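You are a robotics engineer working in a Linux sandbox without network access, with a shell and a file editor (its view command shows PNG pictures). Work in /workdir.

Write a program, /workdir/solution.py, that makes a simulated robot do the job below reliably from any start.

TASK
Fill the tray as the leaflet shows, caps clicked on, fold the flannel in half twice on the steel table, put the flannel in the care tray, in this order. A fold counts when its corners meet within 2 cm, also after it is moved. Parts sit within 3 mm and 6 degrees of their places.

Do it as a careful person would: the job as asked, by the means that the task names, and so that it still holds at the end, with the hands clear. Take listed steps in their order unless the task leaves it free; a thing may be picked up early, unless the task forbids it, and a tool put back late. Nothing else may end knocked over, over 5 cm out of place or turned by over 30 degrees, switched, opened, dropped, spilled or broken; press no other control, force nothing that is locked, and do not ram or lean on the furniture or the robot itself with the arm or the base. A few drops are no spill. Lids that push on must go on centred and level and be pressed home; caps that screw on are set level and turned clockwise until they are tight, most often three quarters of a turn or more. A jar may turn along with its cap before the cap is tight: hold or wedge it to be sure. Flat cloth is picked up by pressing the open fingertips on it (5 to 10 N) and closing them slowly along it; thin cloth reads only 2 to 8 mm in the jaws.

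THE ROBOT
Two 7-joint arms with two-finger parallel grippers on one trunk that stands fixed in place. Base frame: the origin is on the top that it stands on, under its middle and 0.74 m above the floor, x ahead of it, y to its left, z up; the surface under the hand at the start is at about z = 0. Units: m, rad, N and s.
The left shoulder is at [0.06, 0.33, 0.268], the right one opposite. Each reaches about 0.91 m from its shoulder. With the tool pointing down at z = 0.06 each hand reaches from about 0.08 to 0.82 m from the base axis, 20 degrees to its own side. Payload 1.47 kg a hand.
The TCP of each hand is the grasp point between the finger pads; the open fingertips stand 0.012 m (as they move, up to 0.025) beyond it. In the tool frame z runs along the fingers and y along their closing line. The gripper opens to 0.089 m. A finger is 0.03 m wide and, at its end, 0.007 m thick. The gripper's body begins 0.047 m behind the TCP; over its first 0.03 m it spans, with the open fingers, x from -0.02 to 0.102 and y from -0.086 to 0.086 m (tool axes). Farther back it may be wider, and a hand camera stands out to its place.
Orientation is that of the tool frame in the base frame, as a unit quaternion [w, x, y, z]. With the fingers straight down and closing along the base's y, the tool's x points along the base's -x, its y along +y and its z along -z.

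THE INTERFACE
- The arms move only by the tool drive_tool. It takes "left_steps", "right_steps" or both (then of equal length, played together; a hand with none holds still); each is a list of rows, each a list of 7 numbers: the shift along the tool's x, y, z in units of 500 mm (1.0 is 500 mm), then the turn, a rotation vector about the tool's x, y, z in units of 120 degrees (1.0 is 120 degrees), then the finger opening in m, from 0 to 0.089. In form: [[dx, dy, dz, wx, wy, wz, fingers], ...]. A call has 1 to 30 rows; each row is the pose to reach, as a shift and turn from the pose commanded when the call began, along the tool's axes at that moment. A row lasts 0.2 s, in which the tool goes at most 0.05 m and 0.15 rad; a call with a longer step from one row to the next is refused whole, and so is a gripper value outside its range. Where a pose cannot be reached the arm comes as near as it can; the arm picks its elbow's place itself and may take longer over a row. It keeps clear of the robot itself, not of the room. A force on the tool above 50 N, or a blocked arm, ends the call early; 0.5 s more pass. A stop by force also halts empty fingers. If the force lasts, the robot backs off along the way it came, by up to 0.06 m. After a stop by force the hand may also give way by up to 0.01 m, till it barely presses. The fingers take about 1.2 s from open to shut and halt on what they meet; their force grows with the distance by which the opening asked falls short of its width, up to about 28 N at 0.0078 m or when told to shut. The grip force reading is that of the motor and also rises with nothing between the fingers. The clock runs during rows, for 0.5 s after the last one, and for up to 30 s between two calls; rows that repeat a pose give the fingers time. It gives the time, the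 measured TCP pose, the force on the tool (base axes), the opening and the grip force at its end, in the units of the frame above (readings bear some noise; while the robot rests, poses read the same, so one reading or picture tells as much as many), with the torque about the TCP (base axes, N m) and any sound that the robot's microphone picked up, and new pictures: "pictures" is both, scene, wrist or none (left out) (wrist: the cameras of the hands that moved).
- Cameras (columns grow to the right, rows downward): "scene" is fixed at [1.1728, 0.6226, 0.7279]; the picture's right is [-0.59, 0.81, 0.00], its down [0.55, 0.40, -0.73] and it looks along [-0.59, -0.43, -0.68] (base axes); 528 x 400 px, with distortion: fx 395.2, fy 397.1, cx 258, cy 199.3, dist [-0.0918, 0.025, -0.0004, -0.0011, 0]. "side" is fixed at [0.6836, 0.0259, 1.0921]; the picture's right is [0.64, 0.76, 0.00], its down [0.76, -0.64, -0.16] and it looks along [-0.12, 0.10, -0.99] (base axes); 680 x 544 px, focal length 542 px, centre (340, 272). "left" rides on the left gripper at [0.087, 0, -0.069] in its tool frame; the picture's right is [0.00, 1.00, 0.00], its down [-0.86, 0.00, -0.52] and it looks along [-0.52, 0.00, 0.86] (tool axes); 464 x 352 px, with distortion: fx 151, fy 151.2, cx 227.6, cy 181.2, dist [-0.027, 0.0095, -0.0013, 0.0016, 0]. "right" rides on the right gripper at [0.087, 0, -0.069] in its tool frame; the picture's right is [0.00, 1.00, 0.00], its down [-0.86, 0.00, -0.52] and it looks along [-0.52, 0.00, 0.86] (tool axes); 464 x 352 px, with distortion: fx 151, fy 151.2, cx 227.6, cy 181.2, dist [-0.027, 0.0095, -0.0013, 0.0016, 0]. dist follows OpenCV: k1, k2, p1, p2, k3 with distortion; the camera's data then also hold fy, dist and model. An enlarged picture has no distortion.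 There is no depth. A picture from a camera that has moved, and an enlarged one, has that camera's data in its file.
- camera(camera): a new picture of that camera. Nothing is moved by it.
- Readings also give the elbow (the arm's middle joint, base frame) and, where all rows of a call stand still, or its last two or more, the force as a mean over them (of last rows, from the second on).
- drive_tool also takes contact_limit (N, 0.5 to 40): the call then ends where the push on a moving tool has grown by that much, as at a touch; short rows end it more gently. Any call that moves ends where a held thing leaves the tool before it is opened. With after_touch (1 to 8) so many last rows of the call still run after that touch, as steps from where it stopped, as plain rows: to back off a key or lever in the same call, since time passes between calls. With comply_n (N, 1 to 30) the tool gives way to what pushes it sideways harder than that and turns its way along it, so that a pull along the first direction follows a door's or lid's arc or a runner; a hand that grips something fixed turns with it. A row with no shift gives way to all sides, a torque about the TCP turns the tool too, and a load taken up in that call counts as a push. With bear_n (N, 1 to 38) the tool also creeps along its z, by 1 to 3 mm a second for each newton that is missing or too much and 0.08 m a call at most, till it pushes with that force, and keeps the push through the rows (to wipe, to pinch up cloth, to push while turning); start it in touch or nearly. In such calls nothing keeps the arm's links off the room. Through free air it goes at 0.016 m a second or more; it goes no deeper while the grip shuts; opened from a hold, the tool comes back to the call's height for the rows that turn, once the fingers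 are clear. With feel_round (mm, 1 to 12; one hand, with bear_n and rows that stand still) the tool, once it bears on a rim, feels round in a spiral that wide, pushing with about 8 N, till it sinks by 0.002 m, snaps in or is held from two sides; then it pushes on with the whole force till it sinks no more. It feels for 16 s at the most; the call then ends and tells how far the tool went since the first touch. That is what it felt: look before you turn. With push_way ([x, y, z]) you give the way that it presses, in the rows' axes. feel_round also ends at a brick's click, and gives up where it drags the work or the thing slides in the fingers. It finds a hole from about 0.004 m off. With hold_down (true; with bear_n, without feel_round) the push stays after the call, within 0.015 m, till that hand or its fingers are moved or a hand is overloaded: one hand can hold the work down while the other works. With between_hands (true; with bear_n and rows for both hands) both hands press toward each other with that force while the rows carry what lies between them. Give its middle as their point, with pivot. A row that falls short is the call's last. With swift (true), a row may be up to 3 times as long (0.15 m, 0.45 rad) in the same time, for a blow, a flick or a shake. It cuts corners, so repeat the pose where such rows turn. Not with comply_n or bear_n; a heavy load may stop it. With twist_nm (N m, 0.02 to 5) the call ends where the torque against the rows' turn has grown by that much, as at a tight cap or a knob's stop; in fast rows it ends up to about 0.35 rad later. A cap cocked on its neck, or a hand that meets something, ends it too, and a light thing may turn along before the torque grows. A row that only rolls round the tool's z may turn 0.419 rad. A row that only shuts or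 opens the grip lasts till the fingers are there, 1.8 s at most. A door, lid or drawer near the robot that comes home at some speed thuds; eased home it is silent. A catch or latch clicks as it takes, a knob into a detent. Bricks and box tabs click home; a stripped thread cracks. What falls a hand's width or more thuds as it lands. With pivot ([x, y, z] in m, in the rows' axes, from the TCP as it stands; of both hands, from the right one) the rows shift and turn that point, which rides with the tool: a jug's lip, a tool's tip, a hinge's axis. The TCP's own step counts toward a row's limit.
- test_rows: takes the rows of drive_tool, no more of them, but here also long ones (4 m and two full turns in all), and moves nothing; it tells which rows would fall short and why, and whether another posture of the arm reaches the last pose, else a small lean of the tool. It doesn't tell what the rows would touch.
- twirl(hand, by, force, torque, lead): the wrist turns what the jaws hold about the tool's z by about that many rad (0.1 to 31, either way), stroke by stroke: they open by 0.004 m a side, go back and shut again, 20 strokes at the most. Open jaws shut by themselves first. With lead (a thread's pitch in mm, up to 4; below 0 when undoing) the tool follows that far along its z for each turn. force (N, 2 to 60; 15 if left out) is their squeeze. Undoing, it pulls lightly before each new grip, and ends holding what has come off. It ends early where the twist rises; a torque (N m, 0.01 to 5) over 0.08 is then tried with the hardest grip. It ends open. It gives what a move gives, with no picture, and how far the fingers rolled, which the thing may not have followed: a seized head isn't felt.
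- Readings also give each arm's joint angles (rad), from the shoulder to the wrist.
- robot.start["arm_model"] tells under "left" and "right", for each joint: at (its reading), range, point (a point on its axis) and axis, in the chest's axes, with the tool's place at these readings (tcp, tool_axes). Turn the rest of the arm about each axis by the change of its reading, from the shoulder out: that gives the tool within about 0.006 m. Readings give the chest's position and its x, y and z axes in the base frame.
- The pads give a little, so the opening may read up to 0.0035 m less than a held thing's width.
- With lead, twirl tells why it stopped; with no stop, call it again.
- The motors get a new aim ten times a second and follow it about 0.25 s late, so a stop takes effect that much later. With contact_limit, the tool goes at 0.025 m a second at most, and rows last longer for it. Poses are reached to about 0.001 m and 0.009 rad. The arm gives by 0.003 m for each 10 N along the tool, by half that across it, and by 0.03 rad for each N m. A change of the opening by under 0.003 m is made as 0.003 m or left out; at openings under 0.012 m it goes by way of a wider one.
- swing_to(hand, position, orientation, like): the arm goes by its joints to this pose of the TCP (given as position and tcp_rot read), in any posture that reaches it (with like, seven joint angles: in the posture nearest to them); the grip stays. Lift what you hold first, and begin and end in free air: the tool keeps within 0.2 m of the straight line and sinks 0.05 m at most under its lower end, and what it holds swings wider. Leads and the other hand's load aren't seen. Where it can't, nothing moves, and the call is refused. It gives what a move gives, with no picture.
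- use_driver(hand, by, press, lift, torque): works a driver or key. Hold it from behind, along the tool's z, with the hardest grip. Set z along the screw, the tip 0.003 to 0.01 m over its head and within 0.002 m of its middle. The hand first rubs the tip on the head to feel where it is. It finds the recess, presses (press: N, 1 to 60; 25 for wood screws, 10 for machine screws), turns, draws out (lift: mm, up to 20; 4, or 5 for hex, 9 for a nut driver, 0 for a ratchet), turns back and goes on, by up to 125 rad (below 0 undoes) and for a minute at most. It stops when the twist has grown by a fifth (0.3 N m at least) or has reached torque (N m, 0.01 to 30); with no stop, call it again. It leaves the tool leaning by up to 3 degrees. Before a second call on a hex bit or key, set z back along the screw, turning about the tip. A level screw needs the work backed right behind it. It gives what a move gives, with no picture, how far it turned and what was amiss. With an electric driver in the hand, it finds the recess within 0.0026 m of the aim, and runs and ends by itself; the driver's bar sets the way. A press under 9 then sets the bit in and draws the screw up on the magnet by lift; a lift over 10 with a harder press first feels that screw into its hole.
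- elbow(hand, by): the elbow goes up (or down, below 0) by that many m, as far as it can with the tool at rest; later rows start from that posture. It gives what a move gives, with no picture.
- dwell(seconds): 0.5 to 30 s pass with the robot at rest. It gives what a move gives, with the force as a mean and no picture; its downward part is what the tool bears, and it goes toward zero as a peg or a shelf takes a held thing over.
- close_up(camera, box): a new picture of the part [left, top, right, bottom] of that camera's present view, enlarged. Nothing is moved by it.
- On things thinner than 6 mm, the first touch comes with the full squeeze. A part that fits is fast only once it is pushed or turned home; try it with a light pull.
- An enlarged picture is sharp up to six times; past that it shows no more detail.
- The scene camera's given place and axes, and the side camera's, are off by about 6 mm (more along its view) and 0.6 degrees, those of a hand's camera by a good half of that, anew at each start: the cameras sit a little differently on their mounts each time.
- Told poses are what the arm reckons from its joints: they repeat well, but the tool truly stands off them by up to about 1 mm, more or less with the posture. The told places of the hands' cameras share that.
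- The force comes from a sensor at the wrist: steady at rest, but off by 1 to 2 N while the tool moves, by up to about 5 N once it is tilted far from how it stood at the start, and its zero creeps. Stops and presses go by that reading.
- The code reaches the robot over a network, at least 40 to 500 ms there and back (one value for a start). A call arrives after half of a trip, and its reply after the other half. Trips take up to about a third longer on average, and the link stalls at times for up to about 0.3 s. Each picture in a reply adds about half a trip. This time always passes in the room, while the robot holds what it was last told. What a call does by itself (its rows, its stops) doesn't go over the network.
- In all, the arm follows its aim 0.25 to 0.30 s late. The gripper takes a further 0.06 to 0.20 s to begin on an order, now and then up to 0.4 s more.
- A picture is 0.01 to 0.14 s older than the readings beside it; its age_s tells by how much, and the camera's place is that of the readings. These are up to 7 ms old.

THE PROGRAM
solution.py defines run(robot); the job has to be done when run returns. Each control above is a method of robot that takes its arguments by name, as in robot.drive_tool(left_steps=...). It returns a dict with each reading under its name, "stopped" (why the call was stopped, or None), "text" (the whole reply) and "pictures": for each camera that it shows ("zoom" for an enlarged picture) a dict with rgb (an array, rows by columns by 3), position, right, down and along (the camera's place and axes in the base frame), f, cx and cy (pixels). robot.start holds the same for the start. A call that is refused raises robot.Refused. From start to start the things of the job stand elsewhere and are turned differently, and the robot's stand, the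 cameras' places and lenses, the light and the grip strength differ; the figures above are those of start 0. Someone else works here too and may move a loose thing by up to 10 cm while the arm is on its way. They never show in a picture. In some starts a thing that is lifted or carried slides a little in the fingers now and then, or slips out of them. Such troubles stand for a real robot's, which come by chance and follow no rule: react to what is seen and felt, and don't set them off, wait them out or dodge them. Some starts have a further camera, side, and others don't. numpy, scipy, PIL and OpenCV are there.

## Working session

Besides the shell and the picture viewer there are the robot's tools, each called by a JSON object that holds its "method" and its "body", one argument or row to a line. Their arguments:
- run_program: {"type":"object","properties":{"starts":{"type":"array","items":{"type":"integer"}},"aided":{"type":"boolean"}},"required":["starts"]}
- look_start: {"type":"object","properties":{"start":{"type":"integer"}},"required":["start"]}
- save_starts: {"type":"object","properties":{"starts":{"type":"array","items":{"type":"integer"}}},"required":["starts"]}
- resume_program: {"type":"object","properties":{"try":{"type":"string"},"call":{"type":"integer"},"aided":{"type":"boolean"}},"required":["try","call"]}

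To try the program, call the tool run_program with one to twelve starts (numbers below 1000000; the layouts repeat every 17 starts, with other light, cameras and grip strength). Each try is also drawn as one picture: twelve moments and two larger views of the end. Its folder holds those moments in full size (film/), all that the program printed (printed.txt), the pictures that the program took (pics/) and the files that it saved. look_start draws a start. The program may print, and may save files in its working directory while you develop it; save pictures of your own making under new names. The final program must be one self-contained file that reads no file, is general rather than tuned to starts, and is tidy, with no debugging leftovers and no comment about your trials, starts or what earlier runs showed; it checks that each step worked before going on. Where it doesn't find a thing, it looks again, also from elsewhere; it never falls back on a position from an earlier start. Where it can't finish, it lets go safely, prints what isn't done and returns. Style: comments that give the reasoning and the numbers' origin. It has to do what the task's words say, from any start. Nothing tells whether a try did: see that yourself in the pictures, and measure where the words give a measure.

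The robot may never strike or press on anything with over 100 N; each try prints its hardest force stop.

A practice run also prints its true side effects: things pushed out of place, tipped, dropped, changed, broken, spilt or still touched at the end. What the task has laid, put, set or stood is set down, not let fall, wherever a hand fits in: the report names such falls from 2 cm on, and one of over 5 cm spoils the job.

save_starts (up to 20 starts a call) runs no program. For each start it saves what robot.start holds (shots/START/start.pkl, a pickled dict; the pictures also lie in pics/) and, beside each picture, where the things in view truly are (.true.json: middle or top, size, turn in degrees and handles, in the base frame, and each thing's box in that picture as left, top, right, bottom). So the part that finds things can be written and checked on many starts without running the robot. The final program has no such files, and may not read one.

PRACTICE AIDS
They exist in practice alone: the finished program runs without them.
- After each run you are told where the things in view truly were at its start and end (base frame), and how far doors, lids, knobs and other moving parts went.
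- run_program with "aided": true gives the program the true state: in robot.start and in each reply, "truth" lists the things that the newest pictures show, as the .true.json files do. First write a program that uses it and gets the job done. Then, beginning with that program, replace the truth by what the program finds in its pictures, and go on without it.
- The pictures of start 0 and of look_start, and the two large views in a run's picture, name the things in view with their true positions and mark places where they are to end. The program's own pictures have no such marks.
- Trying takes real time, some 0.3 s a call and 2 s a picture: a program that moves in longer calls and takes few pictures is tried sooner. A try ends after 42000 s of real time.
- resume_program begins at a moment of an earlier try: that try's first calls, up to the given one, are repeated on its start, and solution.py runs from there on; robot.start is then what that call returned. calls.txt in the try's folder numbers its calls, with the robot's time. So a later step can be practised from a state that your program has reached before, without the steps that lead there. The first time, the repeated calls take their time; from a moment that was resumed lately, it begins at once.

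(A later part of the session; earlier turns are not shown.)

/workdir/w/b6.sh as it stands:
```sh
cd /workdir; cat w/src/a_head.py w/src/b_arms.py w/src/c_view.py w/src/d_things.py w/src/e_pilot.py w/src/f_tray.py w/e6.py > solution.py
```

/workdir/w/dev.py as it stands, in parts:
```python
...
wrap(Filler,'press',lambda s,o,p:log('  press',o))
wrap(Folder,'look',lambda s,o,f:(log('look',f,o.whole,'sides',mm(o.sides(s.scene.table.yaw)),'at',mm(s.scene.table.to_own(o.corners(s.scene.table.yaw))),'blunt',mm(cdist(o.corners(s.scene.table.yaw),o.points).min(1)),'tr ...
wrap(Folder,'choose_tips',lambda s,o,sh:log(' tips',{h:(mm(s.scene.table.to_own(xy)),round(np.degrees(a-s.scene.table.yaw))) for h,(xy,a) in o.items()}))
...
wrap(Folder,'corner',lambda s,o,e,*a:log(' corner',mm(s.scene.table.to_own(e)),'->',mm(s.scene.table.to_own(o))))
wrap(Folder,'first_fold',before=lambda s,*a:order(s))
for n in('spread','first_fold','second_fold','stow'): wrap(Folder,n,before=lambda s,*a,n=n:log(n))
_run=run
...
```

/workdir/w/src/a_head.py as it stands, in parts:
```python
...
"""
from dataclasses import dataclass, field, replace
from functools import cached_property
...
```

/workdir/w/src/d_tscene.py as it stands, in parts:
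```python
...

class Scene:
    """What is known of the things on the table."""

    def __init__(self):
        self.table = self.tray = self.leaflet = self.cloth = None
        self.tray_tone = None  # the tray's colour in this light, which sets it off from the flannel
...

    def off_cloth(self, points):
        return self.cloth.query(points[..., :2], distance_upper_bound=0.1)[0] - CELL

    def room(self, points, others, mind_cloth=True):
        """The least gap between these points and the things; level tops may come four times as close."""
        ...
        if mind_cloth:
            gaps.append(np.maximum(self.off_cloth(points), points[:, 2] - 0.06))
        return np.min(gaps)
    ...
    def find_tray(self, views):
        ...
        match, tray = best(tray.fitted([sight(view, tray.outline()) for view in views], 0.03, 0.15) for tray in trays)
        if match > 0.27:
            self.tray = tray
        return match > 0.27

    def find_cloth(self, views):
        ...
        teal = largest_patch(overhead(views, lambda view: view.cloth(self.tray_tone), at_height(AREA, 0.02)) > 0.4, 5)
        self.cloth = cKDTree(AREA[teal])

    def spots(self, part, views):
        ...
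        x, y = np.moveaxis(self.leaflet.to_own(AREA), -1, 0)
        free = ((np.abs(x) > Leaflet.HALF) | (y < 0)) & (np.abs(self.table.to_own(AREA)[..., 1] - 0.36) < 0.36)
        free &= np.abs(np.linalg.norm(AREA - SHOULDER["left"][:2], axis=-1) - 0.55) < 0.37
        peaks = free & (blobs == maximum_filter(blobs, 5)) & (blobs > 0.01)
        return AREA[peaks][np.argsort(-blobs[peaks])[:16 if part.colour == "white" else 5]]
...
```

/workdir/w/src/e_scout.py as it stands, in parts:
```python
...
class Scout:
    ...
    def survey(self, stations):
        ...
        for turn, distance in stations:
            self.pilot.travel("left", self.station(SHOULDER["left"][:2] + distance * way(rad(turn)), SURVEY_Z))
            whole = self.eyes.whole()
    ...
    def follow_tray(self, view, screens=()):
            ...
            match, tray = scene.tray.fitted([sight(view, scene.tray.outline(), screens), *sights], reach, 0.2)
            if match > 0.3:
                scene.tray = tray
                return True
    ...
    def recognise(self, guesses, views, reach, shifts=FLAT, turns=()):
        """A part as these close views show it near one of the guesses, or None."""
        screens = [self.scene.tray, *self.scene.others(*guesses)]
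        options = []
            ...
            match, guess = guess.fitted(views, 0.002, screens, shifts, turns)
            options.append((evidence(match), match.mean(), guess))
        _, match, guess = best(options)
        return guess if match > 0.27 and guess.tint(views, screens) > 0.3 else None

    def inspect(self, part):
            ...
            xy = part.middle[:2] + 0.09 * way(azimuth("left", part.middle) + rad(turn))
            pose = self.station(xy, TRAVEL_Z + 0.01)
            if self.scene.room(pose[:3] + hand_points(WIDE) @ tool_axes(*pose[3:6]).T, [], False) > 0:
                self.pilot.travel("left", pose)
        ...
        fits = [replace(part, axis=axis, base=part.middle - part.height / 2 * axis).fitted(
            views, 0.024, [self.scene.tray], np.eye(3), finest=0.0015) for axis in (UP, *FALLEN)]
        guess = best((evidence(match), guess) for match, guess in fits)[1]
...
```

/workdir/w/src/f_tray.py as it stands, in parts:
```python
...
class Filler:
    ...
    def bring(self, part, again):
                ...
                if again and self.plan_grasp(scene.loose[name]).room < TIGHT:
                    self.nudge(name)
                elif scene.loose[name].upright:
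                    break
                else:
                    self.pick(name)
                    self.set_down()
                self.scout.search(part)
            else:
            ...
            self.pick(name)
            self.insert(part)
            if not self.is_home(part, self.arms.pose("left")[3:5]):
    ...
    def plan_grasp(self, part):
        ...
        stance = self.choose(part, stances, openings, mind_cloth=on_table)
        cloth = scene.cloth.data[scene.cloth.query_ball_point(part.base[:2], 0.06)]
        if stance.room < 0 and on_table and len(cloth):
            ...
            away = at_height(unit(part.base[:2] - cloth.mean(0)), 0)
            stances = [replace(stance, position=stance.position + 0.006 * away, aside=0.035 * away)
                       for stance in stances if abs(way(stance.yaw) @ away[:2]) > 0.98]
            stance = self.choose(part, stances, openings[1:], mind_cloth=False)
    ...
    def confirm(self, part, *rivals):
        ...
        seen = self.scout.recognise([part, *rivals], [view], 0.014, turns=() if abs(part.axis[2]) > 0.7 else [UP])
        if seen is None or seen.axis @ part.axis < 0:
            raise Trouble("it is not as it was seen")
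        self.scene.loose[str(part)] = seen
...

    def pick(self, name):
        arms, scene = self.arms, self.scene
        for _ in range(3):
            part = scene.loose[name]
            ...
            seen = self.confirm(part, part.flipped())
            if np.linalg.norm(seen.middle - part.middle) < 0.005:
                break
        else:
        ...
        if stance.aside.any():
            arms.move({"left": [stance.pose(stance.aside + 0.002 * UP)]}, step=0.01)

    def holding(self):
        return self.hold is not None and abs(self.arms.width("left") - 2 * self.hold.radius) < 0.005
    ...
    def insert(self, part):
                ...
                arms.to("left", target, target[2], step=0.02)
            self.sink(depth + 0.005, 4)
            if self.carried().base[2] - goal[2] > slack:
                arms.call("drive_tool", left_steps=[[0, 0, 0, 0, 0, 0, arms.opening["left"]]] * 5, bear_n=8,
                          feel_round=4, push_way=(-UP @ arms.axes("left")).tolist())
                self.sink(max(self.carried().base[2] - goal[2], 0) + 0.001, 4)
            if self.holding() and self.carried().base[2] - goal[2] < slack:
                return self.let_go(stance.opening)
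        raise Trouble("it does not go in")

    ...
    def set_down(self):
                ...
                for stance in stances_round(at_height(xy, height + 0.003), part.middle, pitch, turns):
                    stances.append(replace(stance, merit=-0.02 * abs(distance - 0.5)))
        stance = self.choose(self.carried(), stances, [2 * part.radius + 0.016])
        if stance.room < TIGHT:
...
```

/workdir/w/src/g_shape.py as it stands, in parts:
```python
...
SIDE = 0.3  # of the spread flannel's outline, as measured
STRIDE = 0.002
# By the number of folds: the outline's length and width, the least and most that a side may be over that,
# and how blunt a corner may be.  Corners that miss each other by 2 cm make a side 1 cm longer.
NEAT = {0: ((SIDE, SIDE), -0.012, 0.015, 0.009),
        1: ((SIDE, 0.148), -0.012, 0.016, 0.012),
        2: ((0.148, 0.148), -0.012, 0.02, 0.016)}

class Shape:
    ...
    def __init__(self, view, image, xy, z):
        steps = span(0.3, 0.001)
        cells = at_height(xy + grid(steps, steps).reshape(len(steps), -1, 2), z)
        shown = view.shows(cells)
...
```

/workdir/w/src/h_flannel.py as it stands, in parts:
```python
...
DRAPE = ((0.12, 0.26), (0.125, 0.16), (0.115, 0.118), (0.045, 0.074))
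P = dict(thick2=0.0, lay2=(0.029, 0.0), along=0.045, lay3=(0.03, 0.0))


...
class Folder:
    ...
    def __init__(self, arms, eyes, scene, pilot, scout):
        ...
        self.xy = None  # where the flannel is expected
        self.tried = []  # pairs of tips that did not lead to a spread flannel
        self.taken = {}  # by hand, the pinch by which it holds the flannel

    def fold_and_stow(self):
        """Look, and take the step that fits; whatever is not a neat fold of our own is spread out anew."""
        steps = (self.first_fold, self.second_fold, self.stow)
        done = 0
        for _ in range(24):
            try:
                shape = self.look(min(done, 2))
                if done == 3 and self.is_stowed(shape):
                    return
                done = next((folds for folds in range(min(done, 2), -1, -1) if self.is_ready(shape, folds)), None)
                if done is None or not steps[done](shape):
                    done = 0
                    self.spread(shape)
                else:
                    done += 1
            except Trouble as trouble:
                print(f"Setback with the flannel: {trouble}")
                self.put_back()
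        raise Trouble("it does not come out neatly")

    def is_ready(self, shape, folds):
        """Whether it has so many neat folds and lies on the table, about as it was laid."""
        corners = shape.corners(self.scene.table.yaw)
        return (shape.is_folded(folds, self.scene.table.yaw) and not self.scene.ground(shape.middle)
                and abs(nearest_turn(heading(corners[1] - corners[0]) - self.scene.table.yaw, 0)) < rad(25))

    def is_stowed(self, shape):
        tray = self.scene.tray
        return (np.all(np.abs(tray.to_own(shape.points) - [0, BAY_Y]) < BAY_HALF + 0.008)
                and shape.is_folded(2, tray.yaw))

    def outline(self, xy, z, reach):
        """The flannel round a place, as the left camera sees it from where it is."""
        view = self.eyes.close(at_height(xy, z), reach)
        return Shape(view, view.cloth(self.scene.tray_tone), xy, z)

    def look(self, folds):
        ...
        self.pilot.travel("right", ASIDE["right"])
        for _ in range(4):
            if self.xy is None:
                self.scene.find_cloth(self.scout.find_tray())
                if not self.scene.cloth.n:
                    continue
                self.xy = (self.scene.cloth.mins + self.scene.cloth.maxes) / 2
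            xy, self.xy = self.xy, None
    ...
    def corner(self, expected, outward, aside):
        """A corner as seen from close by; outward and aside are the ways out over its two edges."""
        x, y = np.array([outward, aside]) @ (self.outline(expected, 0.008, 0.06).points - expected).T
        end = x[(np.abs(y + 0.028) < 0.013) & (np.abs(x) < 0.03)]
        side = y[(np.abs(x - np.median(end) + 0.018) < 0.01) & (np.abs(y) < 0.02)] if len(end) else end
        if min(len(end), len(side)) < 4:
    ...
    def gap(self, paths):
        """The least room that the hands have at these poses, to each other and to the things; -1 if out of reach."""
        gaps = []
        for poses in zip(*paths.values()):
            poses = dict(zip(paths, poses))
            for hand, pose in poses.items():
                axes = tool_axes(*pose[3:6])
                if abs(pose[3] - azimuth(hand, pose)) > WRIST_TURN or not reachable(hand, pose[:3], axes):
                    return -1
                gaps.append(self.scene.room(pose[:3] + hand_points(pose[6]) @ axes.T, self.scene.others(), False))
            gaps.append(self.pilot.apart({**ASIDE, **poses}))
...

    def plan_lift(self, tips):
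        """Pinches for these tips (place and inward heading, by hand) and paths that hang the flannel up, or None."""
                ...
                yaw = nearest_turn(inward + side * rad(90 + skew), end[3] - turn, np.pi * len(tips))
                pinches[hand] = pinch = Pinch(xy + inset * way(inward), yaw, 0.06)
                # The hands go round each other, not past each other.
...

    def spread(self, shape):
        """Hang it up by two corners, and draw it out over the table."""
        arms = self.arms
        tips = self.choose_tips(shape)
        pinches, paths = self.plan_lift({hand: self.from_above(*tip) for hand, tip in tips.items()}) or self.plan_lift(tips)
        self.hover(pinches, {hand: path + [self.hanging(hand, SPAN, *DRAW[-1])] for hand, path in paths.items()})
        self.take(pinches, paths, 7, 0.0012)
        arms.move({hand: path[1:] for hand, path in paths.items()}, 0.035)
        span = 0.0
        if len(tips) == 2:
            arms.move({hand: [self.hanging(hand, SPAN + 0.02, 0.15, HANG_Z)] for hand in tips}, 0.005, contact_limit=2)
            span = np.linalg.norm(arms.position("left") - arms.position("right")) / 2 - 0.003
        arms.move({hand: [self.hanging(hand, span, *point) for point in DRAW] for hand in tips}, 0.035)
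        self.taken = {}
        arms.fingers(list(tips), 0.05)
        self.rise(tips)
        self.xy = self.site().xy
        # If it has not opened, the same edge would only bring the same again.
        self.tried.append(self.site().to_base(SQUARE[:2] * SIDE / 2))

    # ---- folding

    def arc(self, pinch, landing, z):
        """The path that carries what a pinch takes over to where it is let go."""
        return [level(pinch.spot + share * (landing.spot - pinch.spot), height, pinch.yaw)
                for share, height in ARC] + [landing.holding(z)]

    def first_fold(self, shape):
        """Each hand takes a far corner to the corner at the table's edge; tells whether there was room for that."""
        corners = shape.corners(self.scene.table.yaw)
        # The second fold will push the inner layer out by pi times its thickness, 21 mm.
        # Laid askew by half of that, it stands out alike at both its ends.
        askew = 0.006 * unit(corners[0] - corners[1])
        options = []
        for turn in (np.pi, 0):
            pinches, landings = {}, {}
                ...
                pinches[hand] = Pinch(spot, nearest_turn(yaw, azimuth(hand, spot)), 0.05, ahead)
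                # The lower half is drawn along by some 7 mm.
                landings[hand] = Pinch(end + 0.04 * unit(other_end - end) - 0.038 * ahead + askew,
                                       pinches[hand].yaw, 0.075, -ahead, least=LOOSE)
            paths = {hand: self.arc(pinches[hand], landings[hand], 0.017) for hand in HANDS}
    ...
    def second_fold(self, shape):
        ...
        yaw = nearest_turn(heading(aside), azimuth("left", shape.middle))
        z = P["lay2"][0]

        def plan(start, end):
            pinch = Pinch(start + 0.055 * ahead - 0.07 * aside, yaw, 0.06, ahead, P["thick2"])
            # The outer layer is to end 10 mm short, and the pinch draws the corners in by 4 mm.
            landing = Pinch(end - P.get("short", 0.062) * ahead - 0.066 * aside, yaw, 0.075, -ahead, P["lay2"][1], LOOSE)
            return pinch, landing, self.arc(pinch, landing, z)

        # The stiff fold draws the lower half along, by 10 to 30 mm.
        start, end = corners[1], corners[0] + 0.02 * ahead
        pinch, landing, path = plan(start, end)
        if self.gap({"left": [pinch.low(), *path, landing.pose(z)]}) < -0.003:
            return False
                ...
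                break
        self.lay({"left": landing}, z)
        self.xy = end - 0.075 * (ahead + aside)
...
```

```bash
cd /workdir/w; python3 - <<'E'
import re
def sub(f,a,b,n=1):
    s=open('src/'+f).read(); assert s.count(a)>=1,(f,a); assert n==0 or s.count(a)==n,(f,a,s.count(a)); open('src/'+f,'w').write(s.replace(a,b))
H='h_flannel.py'
sub(H,'''P = dict(thick2=0.0, lay2=(0.029, 0.0), along=0.045, lay3=(0.03, 0.0))
''','''STACK_Z = 0.022  # the top of the four layers
P = dict(askew=dict(left=0.014, right=0.003), peel=(0.03, 4), short=0.058, along=0.06)
''')
sub(H,'''        self.tried = []  #''','''        self.yaw = None  # the heading along which it lies: from the open end to the second fold
        self.released = None  # where the fingers last let it go, which is on its top layer
        self.tried = []  #''')
a=open('src/'+H).read(); i=a.index('    def fold_and_stow'); j=a.index('    def outline')
a=a[:i]+'''    def fold_and_stow(self):
        """Look, and take the step that fits; whatever is not a neat fold of our own is spread out anew."""
        steps = (self.first_fold, self.second_fold, self.stow)
        self.yaw = self.scene.table.yaw
        done = lifts = 0
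        for _ in range(30):
            try:
                shape = self.look(min(done, 2))
                if done == 3 and self.is_stowed(shape):
                    return
                ready = next((folds for folds in range(min(done, 2), -1, -1) if self.is_ready(shape, folds)), None)
                if ready is not None and steps[ready](shape):
                    done, lifts = ready + 1, 0
                    continue
                # Two hands take all the layers at once, and would lay them down as they are.
                layered = shape.area < 0.6 * SIDE ** 2 and (done > 0 or lifts % 3 == 2)
                done, lifts = 0, 0 if layered else lifts + 1
                self.peel(shape) if layered else self.spread(shape)
            except Trouble as trouble:
                print(f"Setback with the flannel: {trouble}")
                self.put_back()
        raise Trouble("the flannel does not come out neatly")

    def is_ready(self, shape, folds):
        """Whether it has so many neat folds and lies on the table, about as it was laid."""
        yaw = self.scene.table.yaw
        corners = shape.corners(yaw)
        return (shape.is_folded(folds, yaw) and not self.scene.ground(shape.middle)
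                and abs(nearest_turn(heading(corners[1] - corners[0]) - yaw, 0)) < rad(25)
                and (folds < 2 or shape.mismatch(yaw, STACK_Z) < MEET + 0.002))

    def is_stowed(self, shape):
        return (np.all(np.abs(self.scene.tray.to_own(shape.points) - [0, BAY_Y]) < BAY_HALF + 0.008)
                and shape.is_folded(2, self.yaw) and shape.mismatch(self.yaw, FLOOR_Z + STACK_Z) < MEET)

'''+a[j:]
open('src/'+H,'w').write(a)
sub(H,'''(self.outline(expected, 0.008, 0.06).points - expected).T
        end = x[(np.abs(y + 0.028) < 0.013) & (np.abs(x) < 0.03)]''','''(self.outline(expected, 0.008, 0.075).points - expected).T
        end = x[(np.abs(y + 0.028) < 0.013) & (np.abs(x - 0.01) < 0.045)]''')
sub(H,'''(np.abs(y) < 0.02)] if''','''(np.abs(y) < 0.03)] if''')
sub(H,'''        gaps = []
        for poses in zip(*paths.values()):
            poses = dict(zip(paths, poses))
''','''        gaps = []
        if len(paths) == 2:
            # The left hand waits over its pinch while the right one comes.
            left, right = (np.r_[paths[hand][0][:2], 0.125, paths[hand][0][3:]] for hand in HANDS)
            gaps += [self.pilot.apart({"left": left, "right": right + share * (ASIDE["right"] - right)}) for share in (0.1, 0.25, 0.5)]
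        for poses in zip(*paths.values()):
            poses = dict(zip(paths, poses))
''')
sub(H,'''        self.taken = {}
        self.arms.fingers(list(pinches), LOOSE)
''','''        self.taken, self.released = {}, pinches["left"].spot
        self.arms.fingers(list(pinches), LOOSE)
''')
sub(H,'''    def plan_lift(self, tips):''','''    def plan_lift(self, tips, opening=0.06):''')
sub(H,'''Pinch(xy + inset * way(inward), yaw, 0.06)''','''Pinch(xy + inset * way(inward), yaw, opening)''')
a=open('src/'+H).read(); i=a.index('    def spread'); j=a.index('    # ---- folding')
a=a[:i]+'''    def spread(self, shape):
        """Hang it up by two corners, and draw it out over the table."""
        tips = self.choose_tips(shape)
        plan = self.plan_lift({hand: self.from_above(*tip) for hand, tip in tips.items()}) or self.plan_lift(tips)
        self.draw_out(*plan, 7)
        # If it has not opened, the same edge would only bring the same again.
        self.tried.append(self.site().to_base(SQUARE[:2] * SIDE / 2))

    def peel(self, shape):
        """Hang it up by a narrow, light pinch in its top layer alone; it then falls open."""
        near = shape.middle if self.released is None else self.released
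        for index in sorted(shape.tips, key=lambda index: np.linalg.norm(shape.points[index] - near)):
            inward = shape.inward(index)
            for hand in HANDS:
                plan = self.plan_lift({hand: (shape.points[index] + 0.045 * way(inward), inward)}, P["peel"][0])
                if plan:
                    self.tried = []
                    return self.draw_out(*plan, P["peel"][1])
        raise Trouble("there is no room to take it")

    def draw_out(self, pinches, paths, force):
        arms, span = self.arms, 0.0
        self.hover(pinches, {hand: path + [self.hanging(hand, SPAN, *DRAW[-1])] for hand, path in paths.items()})
        self.take(pinches, paths, force, 0.0012)
        arms.move({hand: path[1:] for hand, path in paths.items()}, 0.035)
        if len(pinches) == 2:
            arms.move({hand: [self.hanging(hand, SPAN + 0.02, 0.15, HANG_Z)] for hand in pinches}, 0.005, contact_limit=2)
            span = np.linalg.norm(arms.position("left") - arms.position("right")) / 2 - 0.003
        arms.move({hand: [self.hanging(hand, span, *point) for point in DRAW] for hand in pinches}, 0.035)
        self.taken, self.released = {}, arms.position(next(iter(pinches)))[:2]
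        arms.fingers(list(pinches), 0.05)
        self.rise(pinches)
        self.xy = self.site().xy

'''+a[j:]
open('src/'+H,'w').write(a)
sub(H,'''        # The second fold will push the inner layer out by pi times its thickness, 21 mm.
        # Laid askew by half of that, it stands out alike at both its ends.
        askew = 0.006 * unit(corners[0] - corners[1])
''','''        # The second fold will push the inner layer out by pi times its thickness, 23 mm.
        # Laid slack and a little askew, it stands out by less, and alike at both its ends.
        askew = {hand: shift * unit(corners[0] - corners[1]) for hand, shift in P["askew"].items()}
''')
sub(H,'''                # The lower half is drawn along by some 7 mm.
                landings[hand] = Pinch(end + 0.04 * unit(other_end - end) - 0.038 * ahead + askew,
''','''                # The lower half is drawn along by some 3 mm.
                landings[hand] = Pinch(end + 0.04 * unit(other_end - end) - (0.045 if hand == "left" else 0.041) * ahead + askew[hand],
''')
sub(H,'''        z = P["lay2"][0]

''','''        # The open end needs room from the right arm's foot, so it must not come to lie far behind the mast.
        pull = np.clip(0.035 - self.scene.table.to_own(corners[0])[0], 0, 0.05)

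''')
sub(H,'''yaw, 0.06, ahead, P["thick2"])''','''yaw, 0.06, ahead, 0.005)''')
sub(H,'''end - P.get("short", 0.062) * ahead - 0.066 * aside, yaw, 0.075, -ahead, P["lay2"][1], LOOSE)
            return pinch, landing, self.arc(pinch, landing, z)
''','''end - P["short"] * ahead - 0.064 * aside, yaw, 0.075, -ahead, least=LOOSE)
            path = self.arc(pinch, landing, 0.029)
            if pull > 0.01:
                # Lifted straight up, the strip slides toward the hand.
                path[0] = level(pinch.spot, 0.065 + 1.5 * pull, yaw)
            return pinch, landing, path
''')
sub(H,'''corners[0] + 0.02 * ahead
''','''corners[0] + (0.02 - 1.3 * pull) * ahead
''')
sub(H,'''[pinch.low(), *path, landing.pose(z)]}) < -0.003:''','''[pinch.low(), *path, landing.pose(0.029)]}) < -0.003:''')
sub(H,'''        self.lay({"left": landing}, z)
''','''        self.lay({"left": landing}, 0.029)
''')
sub(H,'''FLOOR_Z + P["lay3"][0]''','''FLOOR_Z + 0.014''',2)
sub(H,'''P["lay3"][1]''','''0.008''')
sub(H,'''        self.xy = scene.tray.to_base([0, BAY_Y])
''','''        self.xy, self.yaw = scene.tray.to_base([0, BAY_Y]), heading(landing.inward)
''')
G='g_shape.py'
sub(G,'''STRIDE = 0.002
''','''STRIDE = 0.002
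MEET = 0.02  # how near the corners have to meet
''')
sub(G,'''        steps = span(0.3, 0.001)
''','''        self.view = view
        steps = span(0.3, 0.001)
''')
sub(G,'''2: ((0.148, 0.148), -0.012, 0.02, 0.016)}''','''2: ((0.148, 0.148), -0.014, 0.02, 0.018)}''')
open('src/'+G,'a').write('''
    def hem(self, corner, outward, aside, z, clear, least):
        """How far in from a corner the top layer ends: there the shadow under its edge begins."""
        inward, side = np.arange(0.075, -0.008, -0.0005), np.arange(0, 0.025, 0.001)
        shade, steps = np.log(self.view.rgb + 8).mean(2), 0
        for slant in span(0.2, 0.05):
            cells = corner - np.add.outer(inward, slant * side)[..., None] * outward - np.outer(clear + side, aside)
            steps = np.maximum(steps, np.abs(gaussian_filter(self.view.sample(shade, at_height(cells, z)).mean(1), 2, order=1)))
        first = np.argmax(np.append(steps[:-1] > least, True))
        return inward[first + steps[first:first + 8].argmax()]

    def mismatch(self, yaw, z):
        """Of the twice folded flannel, how far the lower corners stand out from the top one, which is at this height."""
        corners = self.corners(yaw)
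        outward = unit(corners[0] + corners[3] - corners[1] - corners[2])
        aside = across(outward)
        # The weave makes steps of 0.008 in the shade, the layer's end 0.04 and its side 0.02.
        short = self.hem(corners[0], outward, aside, z, 0.017, 0.022)
        narrow = self.hem(corners[0], aside, outward, z, short + 0.006, 0.014)
        ways = (self.points - corners[0]) @ np.array([outward, aside]).T + [short, narrow]
        # The outline rounds the corners off by 1.5 mm.
        return np.linalg.norm(ways[(ways > [-0.003, -0.012]).all(1)], axis=1).max(initial=0) + 0.0015
''')
# tray
S='e_scout.py'; F='f_tray.py'; T='d_tscene.py'
sub(S,'''            if match > 0.3:
                scene.tray = tray''','''            # In its place it matches by 0.23 or more, elsewhere by about 0.1.
            if match > 0.2:
                scene.tray = tray''')
sub(S,'''        screens = [self.scene.tray, *self.scene.others(*guesses)]''','''        screens = [self.scene.tray, self.scene.heap, *self.scene.others(*guesses)]''')
sub(S,'''            options.append((evidence(match), match.mean(), guess))
        _, match, guess = best(options)
        return guess if match > 0.27 and''','''            options.append((evidence(match), match.sum() / (len(match) + 5), guess))
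        _, match, guess = best(options)
        return guess if match > 0.24 and''')
sub(S,'''self.station(xy, TRAVEL_Z + 0.01)
            if''','''self.station(xy, TRAVEL_Z + 0.01, opening=WIDE)
            if''')
sub(S,'''            views, 0.024, [self.scene.tray], np.eye(3), finest=0.0015) for axis in (UP, *FALLEN)]''','''            views, 0.024, [self.scene.tray, self.scene.heap], np.eye(3), finest=0.0015) for axis in (UP, *FALLEN)]''')
sub(S,'''way(rad(turn)), SURVEY_Z))''','''way(rad(turn)), SURVEY_Z, opening=WIDE))''')
sub(T,'''class Scene:
''','''class Heap(cKDTree):
    """The cells of the table that the flannel covers."""

    def distance(self, points):
        """The gap to it; it lies up to 0.06 high."""
        return np.maximum(self.query(points[..., :2], distance_upper_bound=0.1)[0] - CELL, points[..., 2] - 0.06)

    def holds(self, points):
        return (self.distance(points) < 0) & (points[..., 2] < 0.033)


class Scene:
''')
sub(T,'''self.leaflet = self.cloth = None''','''self.leaflet = self.heap = None''')
sub(T,'''    def off_cloth(self, points):
        return self.cloth.query(points[..., :2], distance_upper_bound=0.1)[0] - CELL

''','')
sub(T,'''gaps.append(np.maximum(self.off_cloth(points), points[:, 2] - 0.06))''','''gaps.append(self.heap.distance(points))''')
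sub(T,'''self.cloth = cKDTree(AREA[teal])''','''self.heap = Heap(AREA[teal])''')
sub(T,'''        if match > 0.27:
            self.tray = tray
        return match > 0.27''','''        if match > 0.22:
            self.tray = tray
        return match > 0.22''')
sub(T,'''        free = ((np.abs(x) > Leaflet.HALF) | (y < 0)) & (np.abs(self.table.to_own(AREA)[..., 1] - 0.36) < 0.36)
        free &= np.abs(np.linalg.norm(AREA - SHOULDER["left"][:2], axis=-1) - 0.55) < 0.37
''','''        # The table is 0.75 deep, and ends 1.05 beyond the mast.
        free = ((np.abs(x) > Leaflet.HALF) | (y < 0)) & (np.abs(self.table.to_own(AREA) - [0.52, 0.36]) < [0.5, 0.36]).all(-1)
        free &= np.abs(np.linalg.norm(AREA - SHOULDER["left"][:2], axis=-1) - 0.52) < 0.34
''')
sub(H,'''if not self.scene.cloth.n:''','''if not self.scene.heap.n:''')
sub(H,'''(self.scene.cloth.mins + self.scene.cloth.maxes) / 2''','''(self.scene.heap.mins + self.scene.heap.maxes) / 2''')
sub(F,'''scene.cloth.data[scene.cloth.query_ball_point(''','''scene.heap.data[scene.heap.query_ball_point(''')
sub(F,'''aside=0.035 * away)
                       for stance in stances if abs(way(stance.yaw) @ away[:2]) > 0.98]''','''aside=0.035 * away,
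                               merit=stance.merit + 0.005 * way(stance.yaw) @ away[:2])
                       for stance in stances if abs(way(stance.yaw) @ away[:2]) > 0.98]''')
sub(F,'''                    self.nudge(name)
                elif scene.loose[name].upright:
                    break
                else:
                    self.pick(name)
                    self.set_down()
''','''                    self.nudge(name)
                elif self.pick(name).upright:
                    break
                else:
                    self.set_down()
''')
sub(F,'''            self.pick(name)
            self.insert(part)''','''            self.insert(part)''')
sub(F,'''        if seen is None or seen.axis @ part.axis < 0:
''','''        if seen is None:
''')
sub(F,'''    def pick(self, name):
''','''    def pick(self, name):
        """Take a loose part, and give it as it stood or lay."""
''')
sub(F,'''            if np.linalg.norm(seen.middle - part.middle) < 0.005:
''','''            if np.linalg.norm(seen.middle - part.middle) < 0.005 and seen.axis @ part.axis > 0:
''')
sub(F,'''            arms.move({"left": [stance.pose(stance.aside + 0.002 * UP)]}, step=0.01)
''','''            arms.move({"left": [stance.pose(stance.aside + 0.002 * UP)]}, step=0.01)
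        return seen
''')
sub(F,'''        for _ in range(4):
            seat = scene.seat(part)''','''        for attempt in range(5):
            seat = scene.seat(part)''')
sub(F,'''            self.sink(depth + 0.005, 4)
            if self.carried().base[2] - goal[2] > slack:
                arms.call("drive_tool", left_steps=[[0, 0, 0, 0, 0, 0, arms.opening["left"]]] * 5, bear_n=8,
                          feel_round=4, push_way=(-UP @ arms.axes("left")).tolist())
                self.sink(max(self.carried().base[2] - goal[2], 0) + 0.001, 4)
            if self.holding() and self.carried().base[2] - goal[2] < slack:
                return self.let_go(stance.opening)
''','''            # A firmer push takes it over the mouth's edge.  Feeling round drags the tray, and comes last.
            for force, feel in ((4, False), (10, False), (6, True))[:2 if attempt < 2 else 3]:
                if feel:
                    arms.call("drive_tool", left_steps=[[0, 0, 0, 0, 0, 0, arms.opening["left"]]] * 5, bear_n=8,
                              feel_round=3, push_way=(-UP @ arms.axes("left")).tolist())
                self.sink(max(self.carried().base[2] - goal[2], 0) + 0.002, force)
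                if self.holding() and self.carried().base[2] - goal[2] < slack:
                    return self.let_go(stance.opening)
''')
sub(F,'''                    stances.append(replace(stance, merit=-0.02 * abs(distance - 0.5)))
''','''                    # The wrist, too, is to stay well off the leaflet, the mast and the other arm.
                    wrist = stance.position - 0.3 * tool_axes(stance.yaw, pitch)[:, 2]
                    if scene.leaflet.to_own(wrist)[1] < -0.1 and scene.table.to_own(wrist)[0] > 0.1:
                        stances.append(replace(stance, merit=-0.02 * abs(distance - 0.5)))
''')
open('src/z_run.py','w').write('''

# ---------------------------------------------------------------- the job


def run(robot):
    arms, scene = Arms(robot), Scene()
    eyes, pilot = Eyes(arms), Pilot(arms, scene)
    scout = Scout(arms, eyes, scene, pilot)
    filler, folder = (worker(arms, eyes, scene, pilot, scout) for worker in (Filler, Folder))
    try:
        arms.move({"left": [[KEEP, KEEP, SURVEY_Z + 0.02, KEEP, KEEP, KEEP, WIDE]],
                   "right": [[KEEP, KEEP, ASIDE["right"][2], KEEP, KEEP, KEEP, KEEP]]})
        arms.move({"right": [ASIDE["right"]]})
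        scout.take_stock()
        filler.fill()
        folder.fold_and_stow()
        print("Done: the tray is filled and the folded flannel lies in it.")
    except Trouble as trouble:
        undone = [f"placing the {part}" for part in PARTS if part not in scene.placed]
        print(f"Stopped: {trouble}.  Not done: {', '.join(undone + ['folding and stowing the flannel'])}.")
        with suppress(Trouble):
            filler.free_hand() if filler.hold else folder.put_back()
''')
sub('a_head.py','from dataclasses','from contextlib import suppress\nfrom dataclasses')
E
grep -n "scene.cloth\|\.cloth\b" src/*.py dev.py fake.py x3.py | cut -c1-150; sed -n '/def free_hand/,$p' src/f_tray.py
```

```text
src/d_tscene.py:109:        teal = largest_patch(overhead(views, lambda view: view.cloth(self.tray_tone), at_height(AREA, 0.02)) > 0.4, 5)
src/h_flannel.py:105:        return Shape(view, view.cloth(self.scene.tray_tone), xy, z)
x3.py:22:    arms.move({"right": [ASIDE["right"]]}); scout.take_stock(); f.xy=(scene.cloth.mins+scene.cloth.maxes)/2
    def free_hand(self):
        """After a setback, put down what the hand still holds."""
        arms = self.arms
        if self.holding():
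            self.set_down()
        else:
            self.let_go(min(max(arms.opening["left"], arms.width("left") + 0.01), WIDE))
        arms.to("left", z=max(arms.position("left")[2], TRAVEL_Z))
        arms.fingers(["left"], WIDE)
```

```bash
cd /workdir/w; python3 - <<'E'
s=open('dev.py').read()
s=s.replace("""'blunt',mm(cdist(o.corners(s.scene.table.yaw),o.points).min(1)),'truth',*cloth(s.scene),gaps(s))""","""'blunt',mm(cdist(o.corners(s.scene.table.yaw),o.points).min(1)),'area %.2f'%(o.area/.09),'mis',f==2 and mm(o.mismatch(s.yaw if s.scene.ground(o.middle) else s.scene.table.yaw,STACK_Z+s.scene.ground(o.middle))),*([gaps(s)] if gaps(s) else ['truth',*cloth(s.scene)]))""")
s=s.replace("for n in('spread','first_fold'","for n in('spread','peel','first_fold'")
s=s.replace("wrap(Folder,'first_fold',before","wrap(Folder,'draw_out',lambda s,o,p,*a:shot(s,'drawn',[*s.site().xy,0],.28))\nwrap(Folder,'first_fold',before")
open('dev.py','w').write(s)
E
cat > x4.py <<'E'
CAP=560
def xkey(robot): f=robot.start['pictures']['scene']['f']+1e3*robot.start['left_position'][0]; return list(XK).index(min(XK,key=lambda s:abs(XK[s]-f)))
def setup(robot):
    i=xkey(robot); P.update(askew=dict(zip(HANDS,[(.010,.009),(.014,.003),(.016,-.002)][i%3])),peel=[(.03,4),(.02,4),(.03,2),(.04,6)][i%4]); log('VAR',i,P)
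    Filler.fill=lambda s:None
    _st=Folder.is_stowed; n=[0]
    def st(s,sh): n[0]+=1; o=_st(s,sh); log('stowed',o); return o and n[0]>1
    Folder.is_stowed=st
E
cat mkkeys.py dryx.py
```

```text
import pickle,sys
D={int(s):pickle.load(open(f'/workdir/shots/{s}/start.pkl','rb')) for s in sys.argv[1:]}
open('/workdir/w/xk.py','w').write('XK='+str({s:float(d['pictures']['scene']['f']+1e3*d['left_position'][0]) for s,d in D.items()})+'\n')
import sys,os,json,pickle; sys.path.insert(0,'/workdir/w'); os.makedirs('/tmp/dry',exist_ok=True); os.chdir('/tmp/dry')
import dat,numpy as np
g={'__name__':'__main__'}; exec(compile(open('/workdir/solution.py').read(),'sol','exec'),g); dat.lib=lambda *a:g
import fake
from cam import truth
k=int(sys.argv[1]); r=fake.Fake(k,0,0); r.start['truth']=list(truth(k).values()); g['SHOTS']=False; fake.CLOTH.append(1); fake.cloth(r,0)
xm=g['xmove']
def xmove(f): xm(f); r.heap=f.site().to_base(g['at_height'](g['SQUARE']*.075+[-.06,-.07],.008))
g['xmove']=xmove
g['run'](r); print(r.now['t'])
```

{"method": "save_starts", "body": {
  "starts": [556,573,590,607,546,563,580,597,559,576,593,610]
}}

```text
shots/556: start.pkl, pics/000_scene.true.json, pics/000_right.true.json, pics/000_left.true.json, pics/000_side.true.json
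shots/573: start.pkl, pics/000_scene.true.json, pics/000_right.true.json, pics/000_left.true.json, pics/000_side.true.json
shots/590: start.pkl, pics/000_scene.true.json, pics/000_right.true.json, pics/000_left.true.json, pics/000_side.true.json
shots/607: start.pkl, pics/000_scene.true.json, pics/000_right.true.json, pics/000_left.true.json, pics/000_side.true.json
shots/546: start.pkl, pics/000_scene.true.json, pics/000_right.true.json, pics/000_left.true.json, pics/000_side.true.json
shots/563: start.pkl, pics/000_scene.true.json, pics/000_right.true.json, pics/000_left.true.json, pics/000_side.true.json
shots/580: start.pkl, pics/000_scene.true.json, pics/000_right.true.json, pics/000_left.true.json, pics/000_side.true.json
shots/597: start.pkl, pics/000_scene.true.json, pics/000_right.true.json, pics/000_left.true.json, pics/000_side.true.json
shots/559: start.pkl, pics/000_scene.true.json, pics/000_right.true.json, pics/000_left.true.json, pics/000_side.true.json
shots/576: start.pkl, pics/000_scene.true.json, pics/000_right.true.json, pics/000_left.true.json, pics/000_side.true.json
shots/593: start.pkl, pics/000_scene.true.json, pics/000_right.true.json, pics/000_left.true.json, pics/000_side.true.json
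shots/610: start.pkl, pics/000_scene.true.json, pics/000_right.true.json, pics/000_left.true.json, pics/000_side.true.json
```

```bash
cd /workdir; python3 w/mkkeys.py 556 573 590 607 546 563 580 597 559 576 593 610; cat w/xk.py | cut -c1-200; python3 w/build.py dev xk x4; cat > w/dryx.py <<'E'
import sys,os,json,pickle; sys.path.insert(0,'/workdir/w'); os.makedirs('/tmp/dry',exist_ok=True); os.chdir('/tmp/dry')
import dat,numpy as np
g={'__name__':'__main__'}; exec(compile(open('/workdir/solution.py').read(),'sol','exec'),g); dat.lib=lambda *a:g
import fake
from cam import truth
k=int(sys.argv[1]); r=fake.Fake(k,0,0); r.start['truth']=list(truth(k).values()); g['SHOTS']=False; fake.CLOTH.append(1); fake.cloth(r,0)
g['run'](r); print(r.now['t'])
E
timeout 500 python3 w/dryx.py 546 2>&1 | tail -30 | cut -c1-170; grep -c . /tmp/dry/log.txt; grep "peel\|stowed\|Error\|PRINT" /tmp/dry/log.txt | cut -c1-150
```

```text
XK={556: 738.9, 573: 855.0, 590: 916.1, 607: 1016.6, 546: 771.5, 563: 903.7, 580: 788.3, 597: 769.4, 559: 829.3, 576: 846.3, 593: 909.0999999999999, 610: 933.7}
2106 lines
   gaps [-1.  2. 13.] [-11, -60]
spread None 100 [0.16 0.2 ] [ 1.   0.4 -0.3  1.9  0.2  0.9 -0.9] [-0.1 -0.8  0.6  3.   0.5  0.9  0.1]
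   gaps [ 5. -5.] [0, 0]
first_fold True 137 [0.16 0.2 ] [ 0.7  0.5  0.1  1.7 -0.1  0.9  1.6] [ 0.5 -0.6 -0.2  2.9 -0.2  0.8 -0.3]
   gaps [24.] [-90]
second_fold True 169 [0.16 0.2 ] [ 1.1  0.5  0.2  1.7 -0.1  0.9  0.5] [ 0.3 -0.8 -0.7  2.3 -0.5  1.5 -0.6]
   gaps [-1000.    10.    23. -1000.] [-90]
   stow yaws [-90.   9.]
stow True 204 [0.16 0.2 ] [ 0.1  0.2  0.3  2.1 -0.1  0.9  1.3] [ 0.3 -0.8 -0.7  2.3 -0.5  1.5 -0.6]
   gaps [   10.    23. -1000.     8.] [-126]
   gaps [-26.  -2.   3.   0.] [-216]
spread None 267 [0.16 0.2 ] [ 0.4  0.5  0.6  1.8 -0.4  0.9 -0.3] [ 0.3 -0.8 -0.7  2.3 -0.5  1.5 -0.6]
   gaps [ 5. -6.] [0, 0]
first_fold True 302 [0.16 0.2 ] [ 0.6  0.5  0.2  1.7 -0.1  0.9  1.7] [ 0.4 -0.6 -0.1  2.9 -0.1  0.8 -0.4]
   gaps [24.] [-90]
second_fold True 333 [0.16 0.2 ] [ 1.   0.5  0.3  1.7 -0.2  0.9  0.5] [ 0.1 -0.7 -0.7  2.3 -0.4  1.4 -0.7]
   gaps [-1000.    10.    23. -1000.] [-90]
   stow yaws [-90.   9.]
stow True 369 [0.16 0.2 ] [-0.1  0.2  0.5  2.1 -0.2  0.9  1.4] [ 0.1 -0.7 -0.7  2.3 -0.4  1.4 -0.7]
Done: the tray is filled and the folded flannel lies in it.
374.0000000000003
63
[0 0] VAR 4 {'askew': {'left': 0.014, 'right': 0.003}, 'peel': (0.03, 4), 'short': 0.058, 'along': 0.06}
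[115 209] stowed True
[115 209] peel
[197 374] stowed True
[197 374] PRINT Done: the tray is filled and the folded flannel lies in it.
```

```bash
cd /workdir/w; python3 - <<E
from d11 import *
S=pickle.load(open('/tmp/stacks.pkl','rb')); R=[]
for s,d,k,mid,tone,g in S:
    v=V(d); tr=ttray(d); sh=Shape(v,v.cloth(tone),mid,.014); k=k[np.argsort(k[:,2])]; y0=tr.yaw if g else rad(45)
    yaw=min((y0+q*np.pi/2 for q in range(4)),key=lambda y:np.linalg.norm(sh.corners(y)[0]-k[0,:2]))
    R.append((round(sh.mismatch(yaw,.022+g)*1e3),round(cdist(k[:,:2],k[:,:2]).max()*1e3)))
print(sorted(R,key=lambda r:r[1]))
E
```

```text
[(19, 16), (20, 17), (21, 17), (20, 19), (22, 20), (21, 20), (21, 20), (24, 21), (24, 21), (25, 22), (26, 23), (24, 23), (77, 23), (25, 24), (24, 24), (75, 24), (26, 26), (28, 27), (30, 28), (32, 29), (32, 30), (32, 30), (30, 30), (31, 32), (36, 32), (77, 32), (32, 32), (36, 34), (36, 35), (36, 35), (83, 37), (38, 38), (39, 38), (40, 40), (38, 40), (41, 41), (47, 43), (48, 46), (57, 59), (40, 72), (49, 80), (54, 86), (29, 87)]
```

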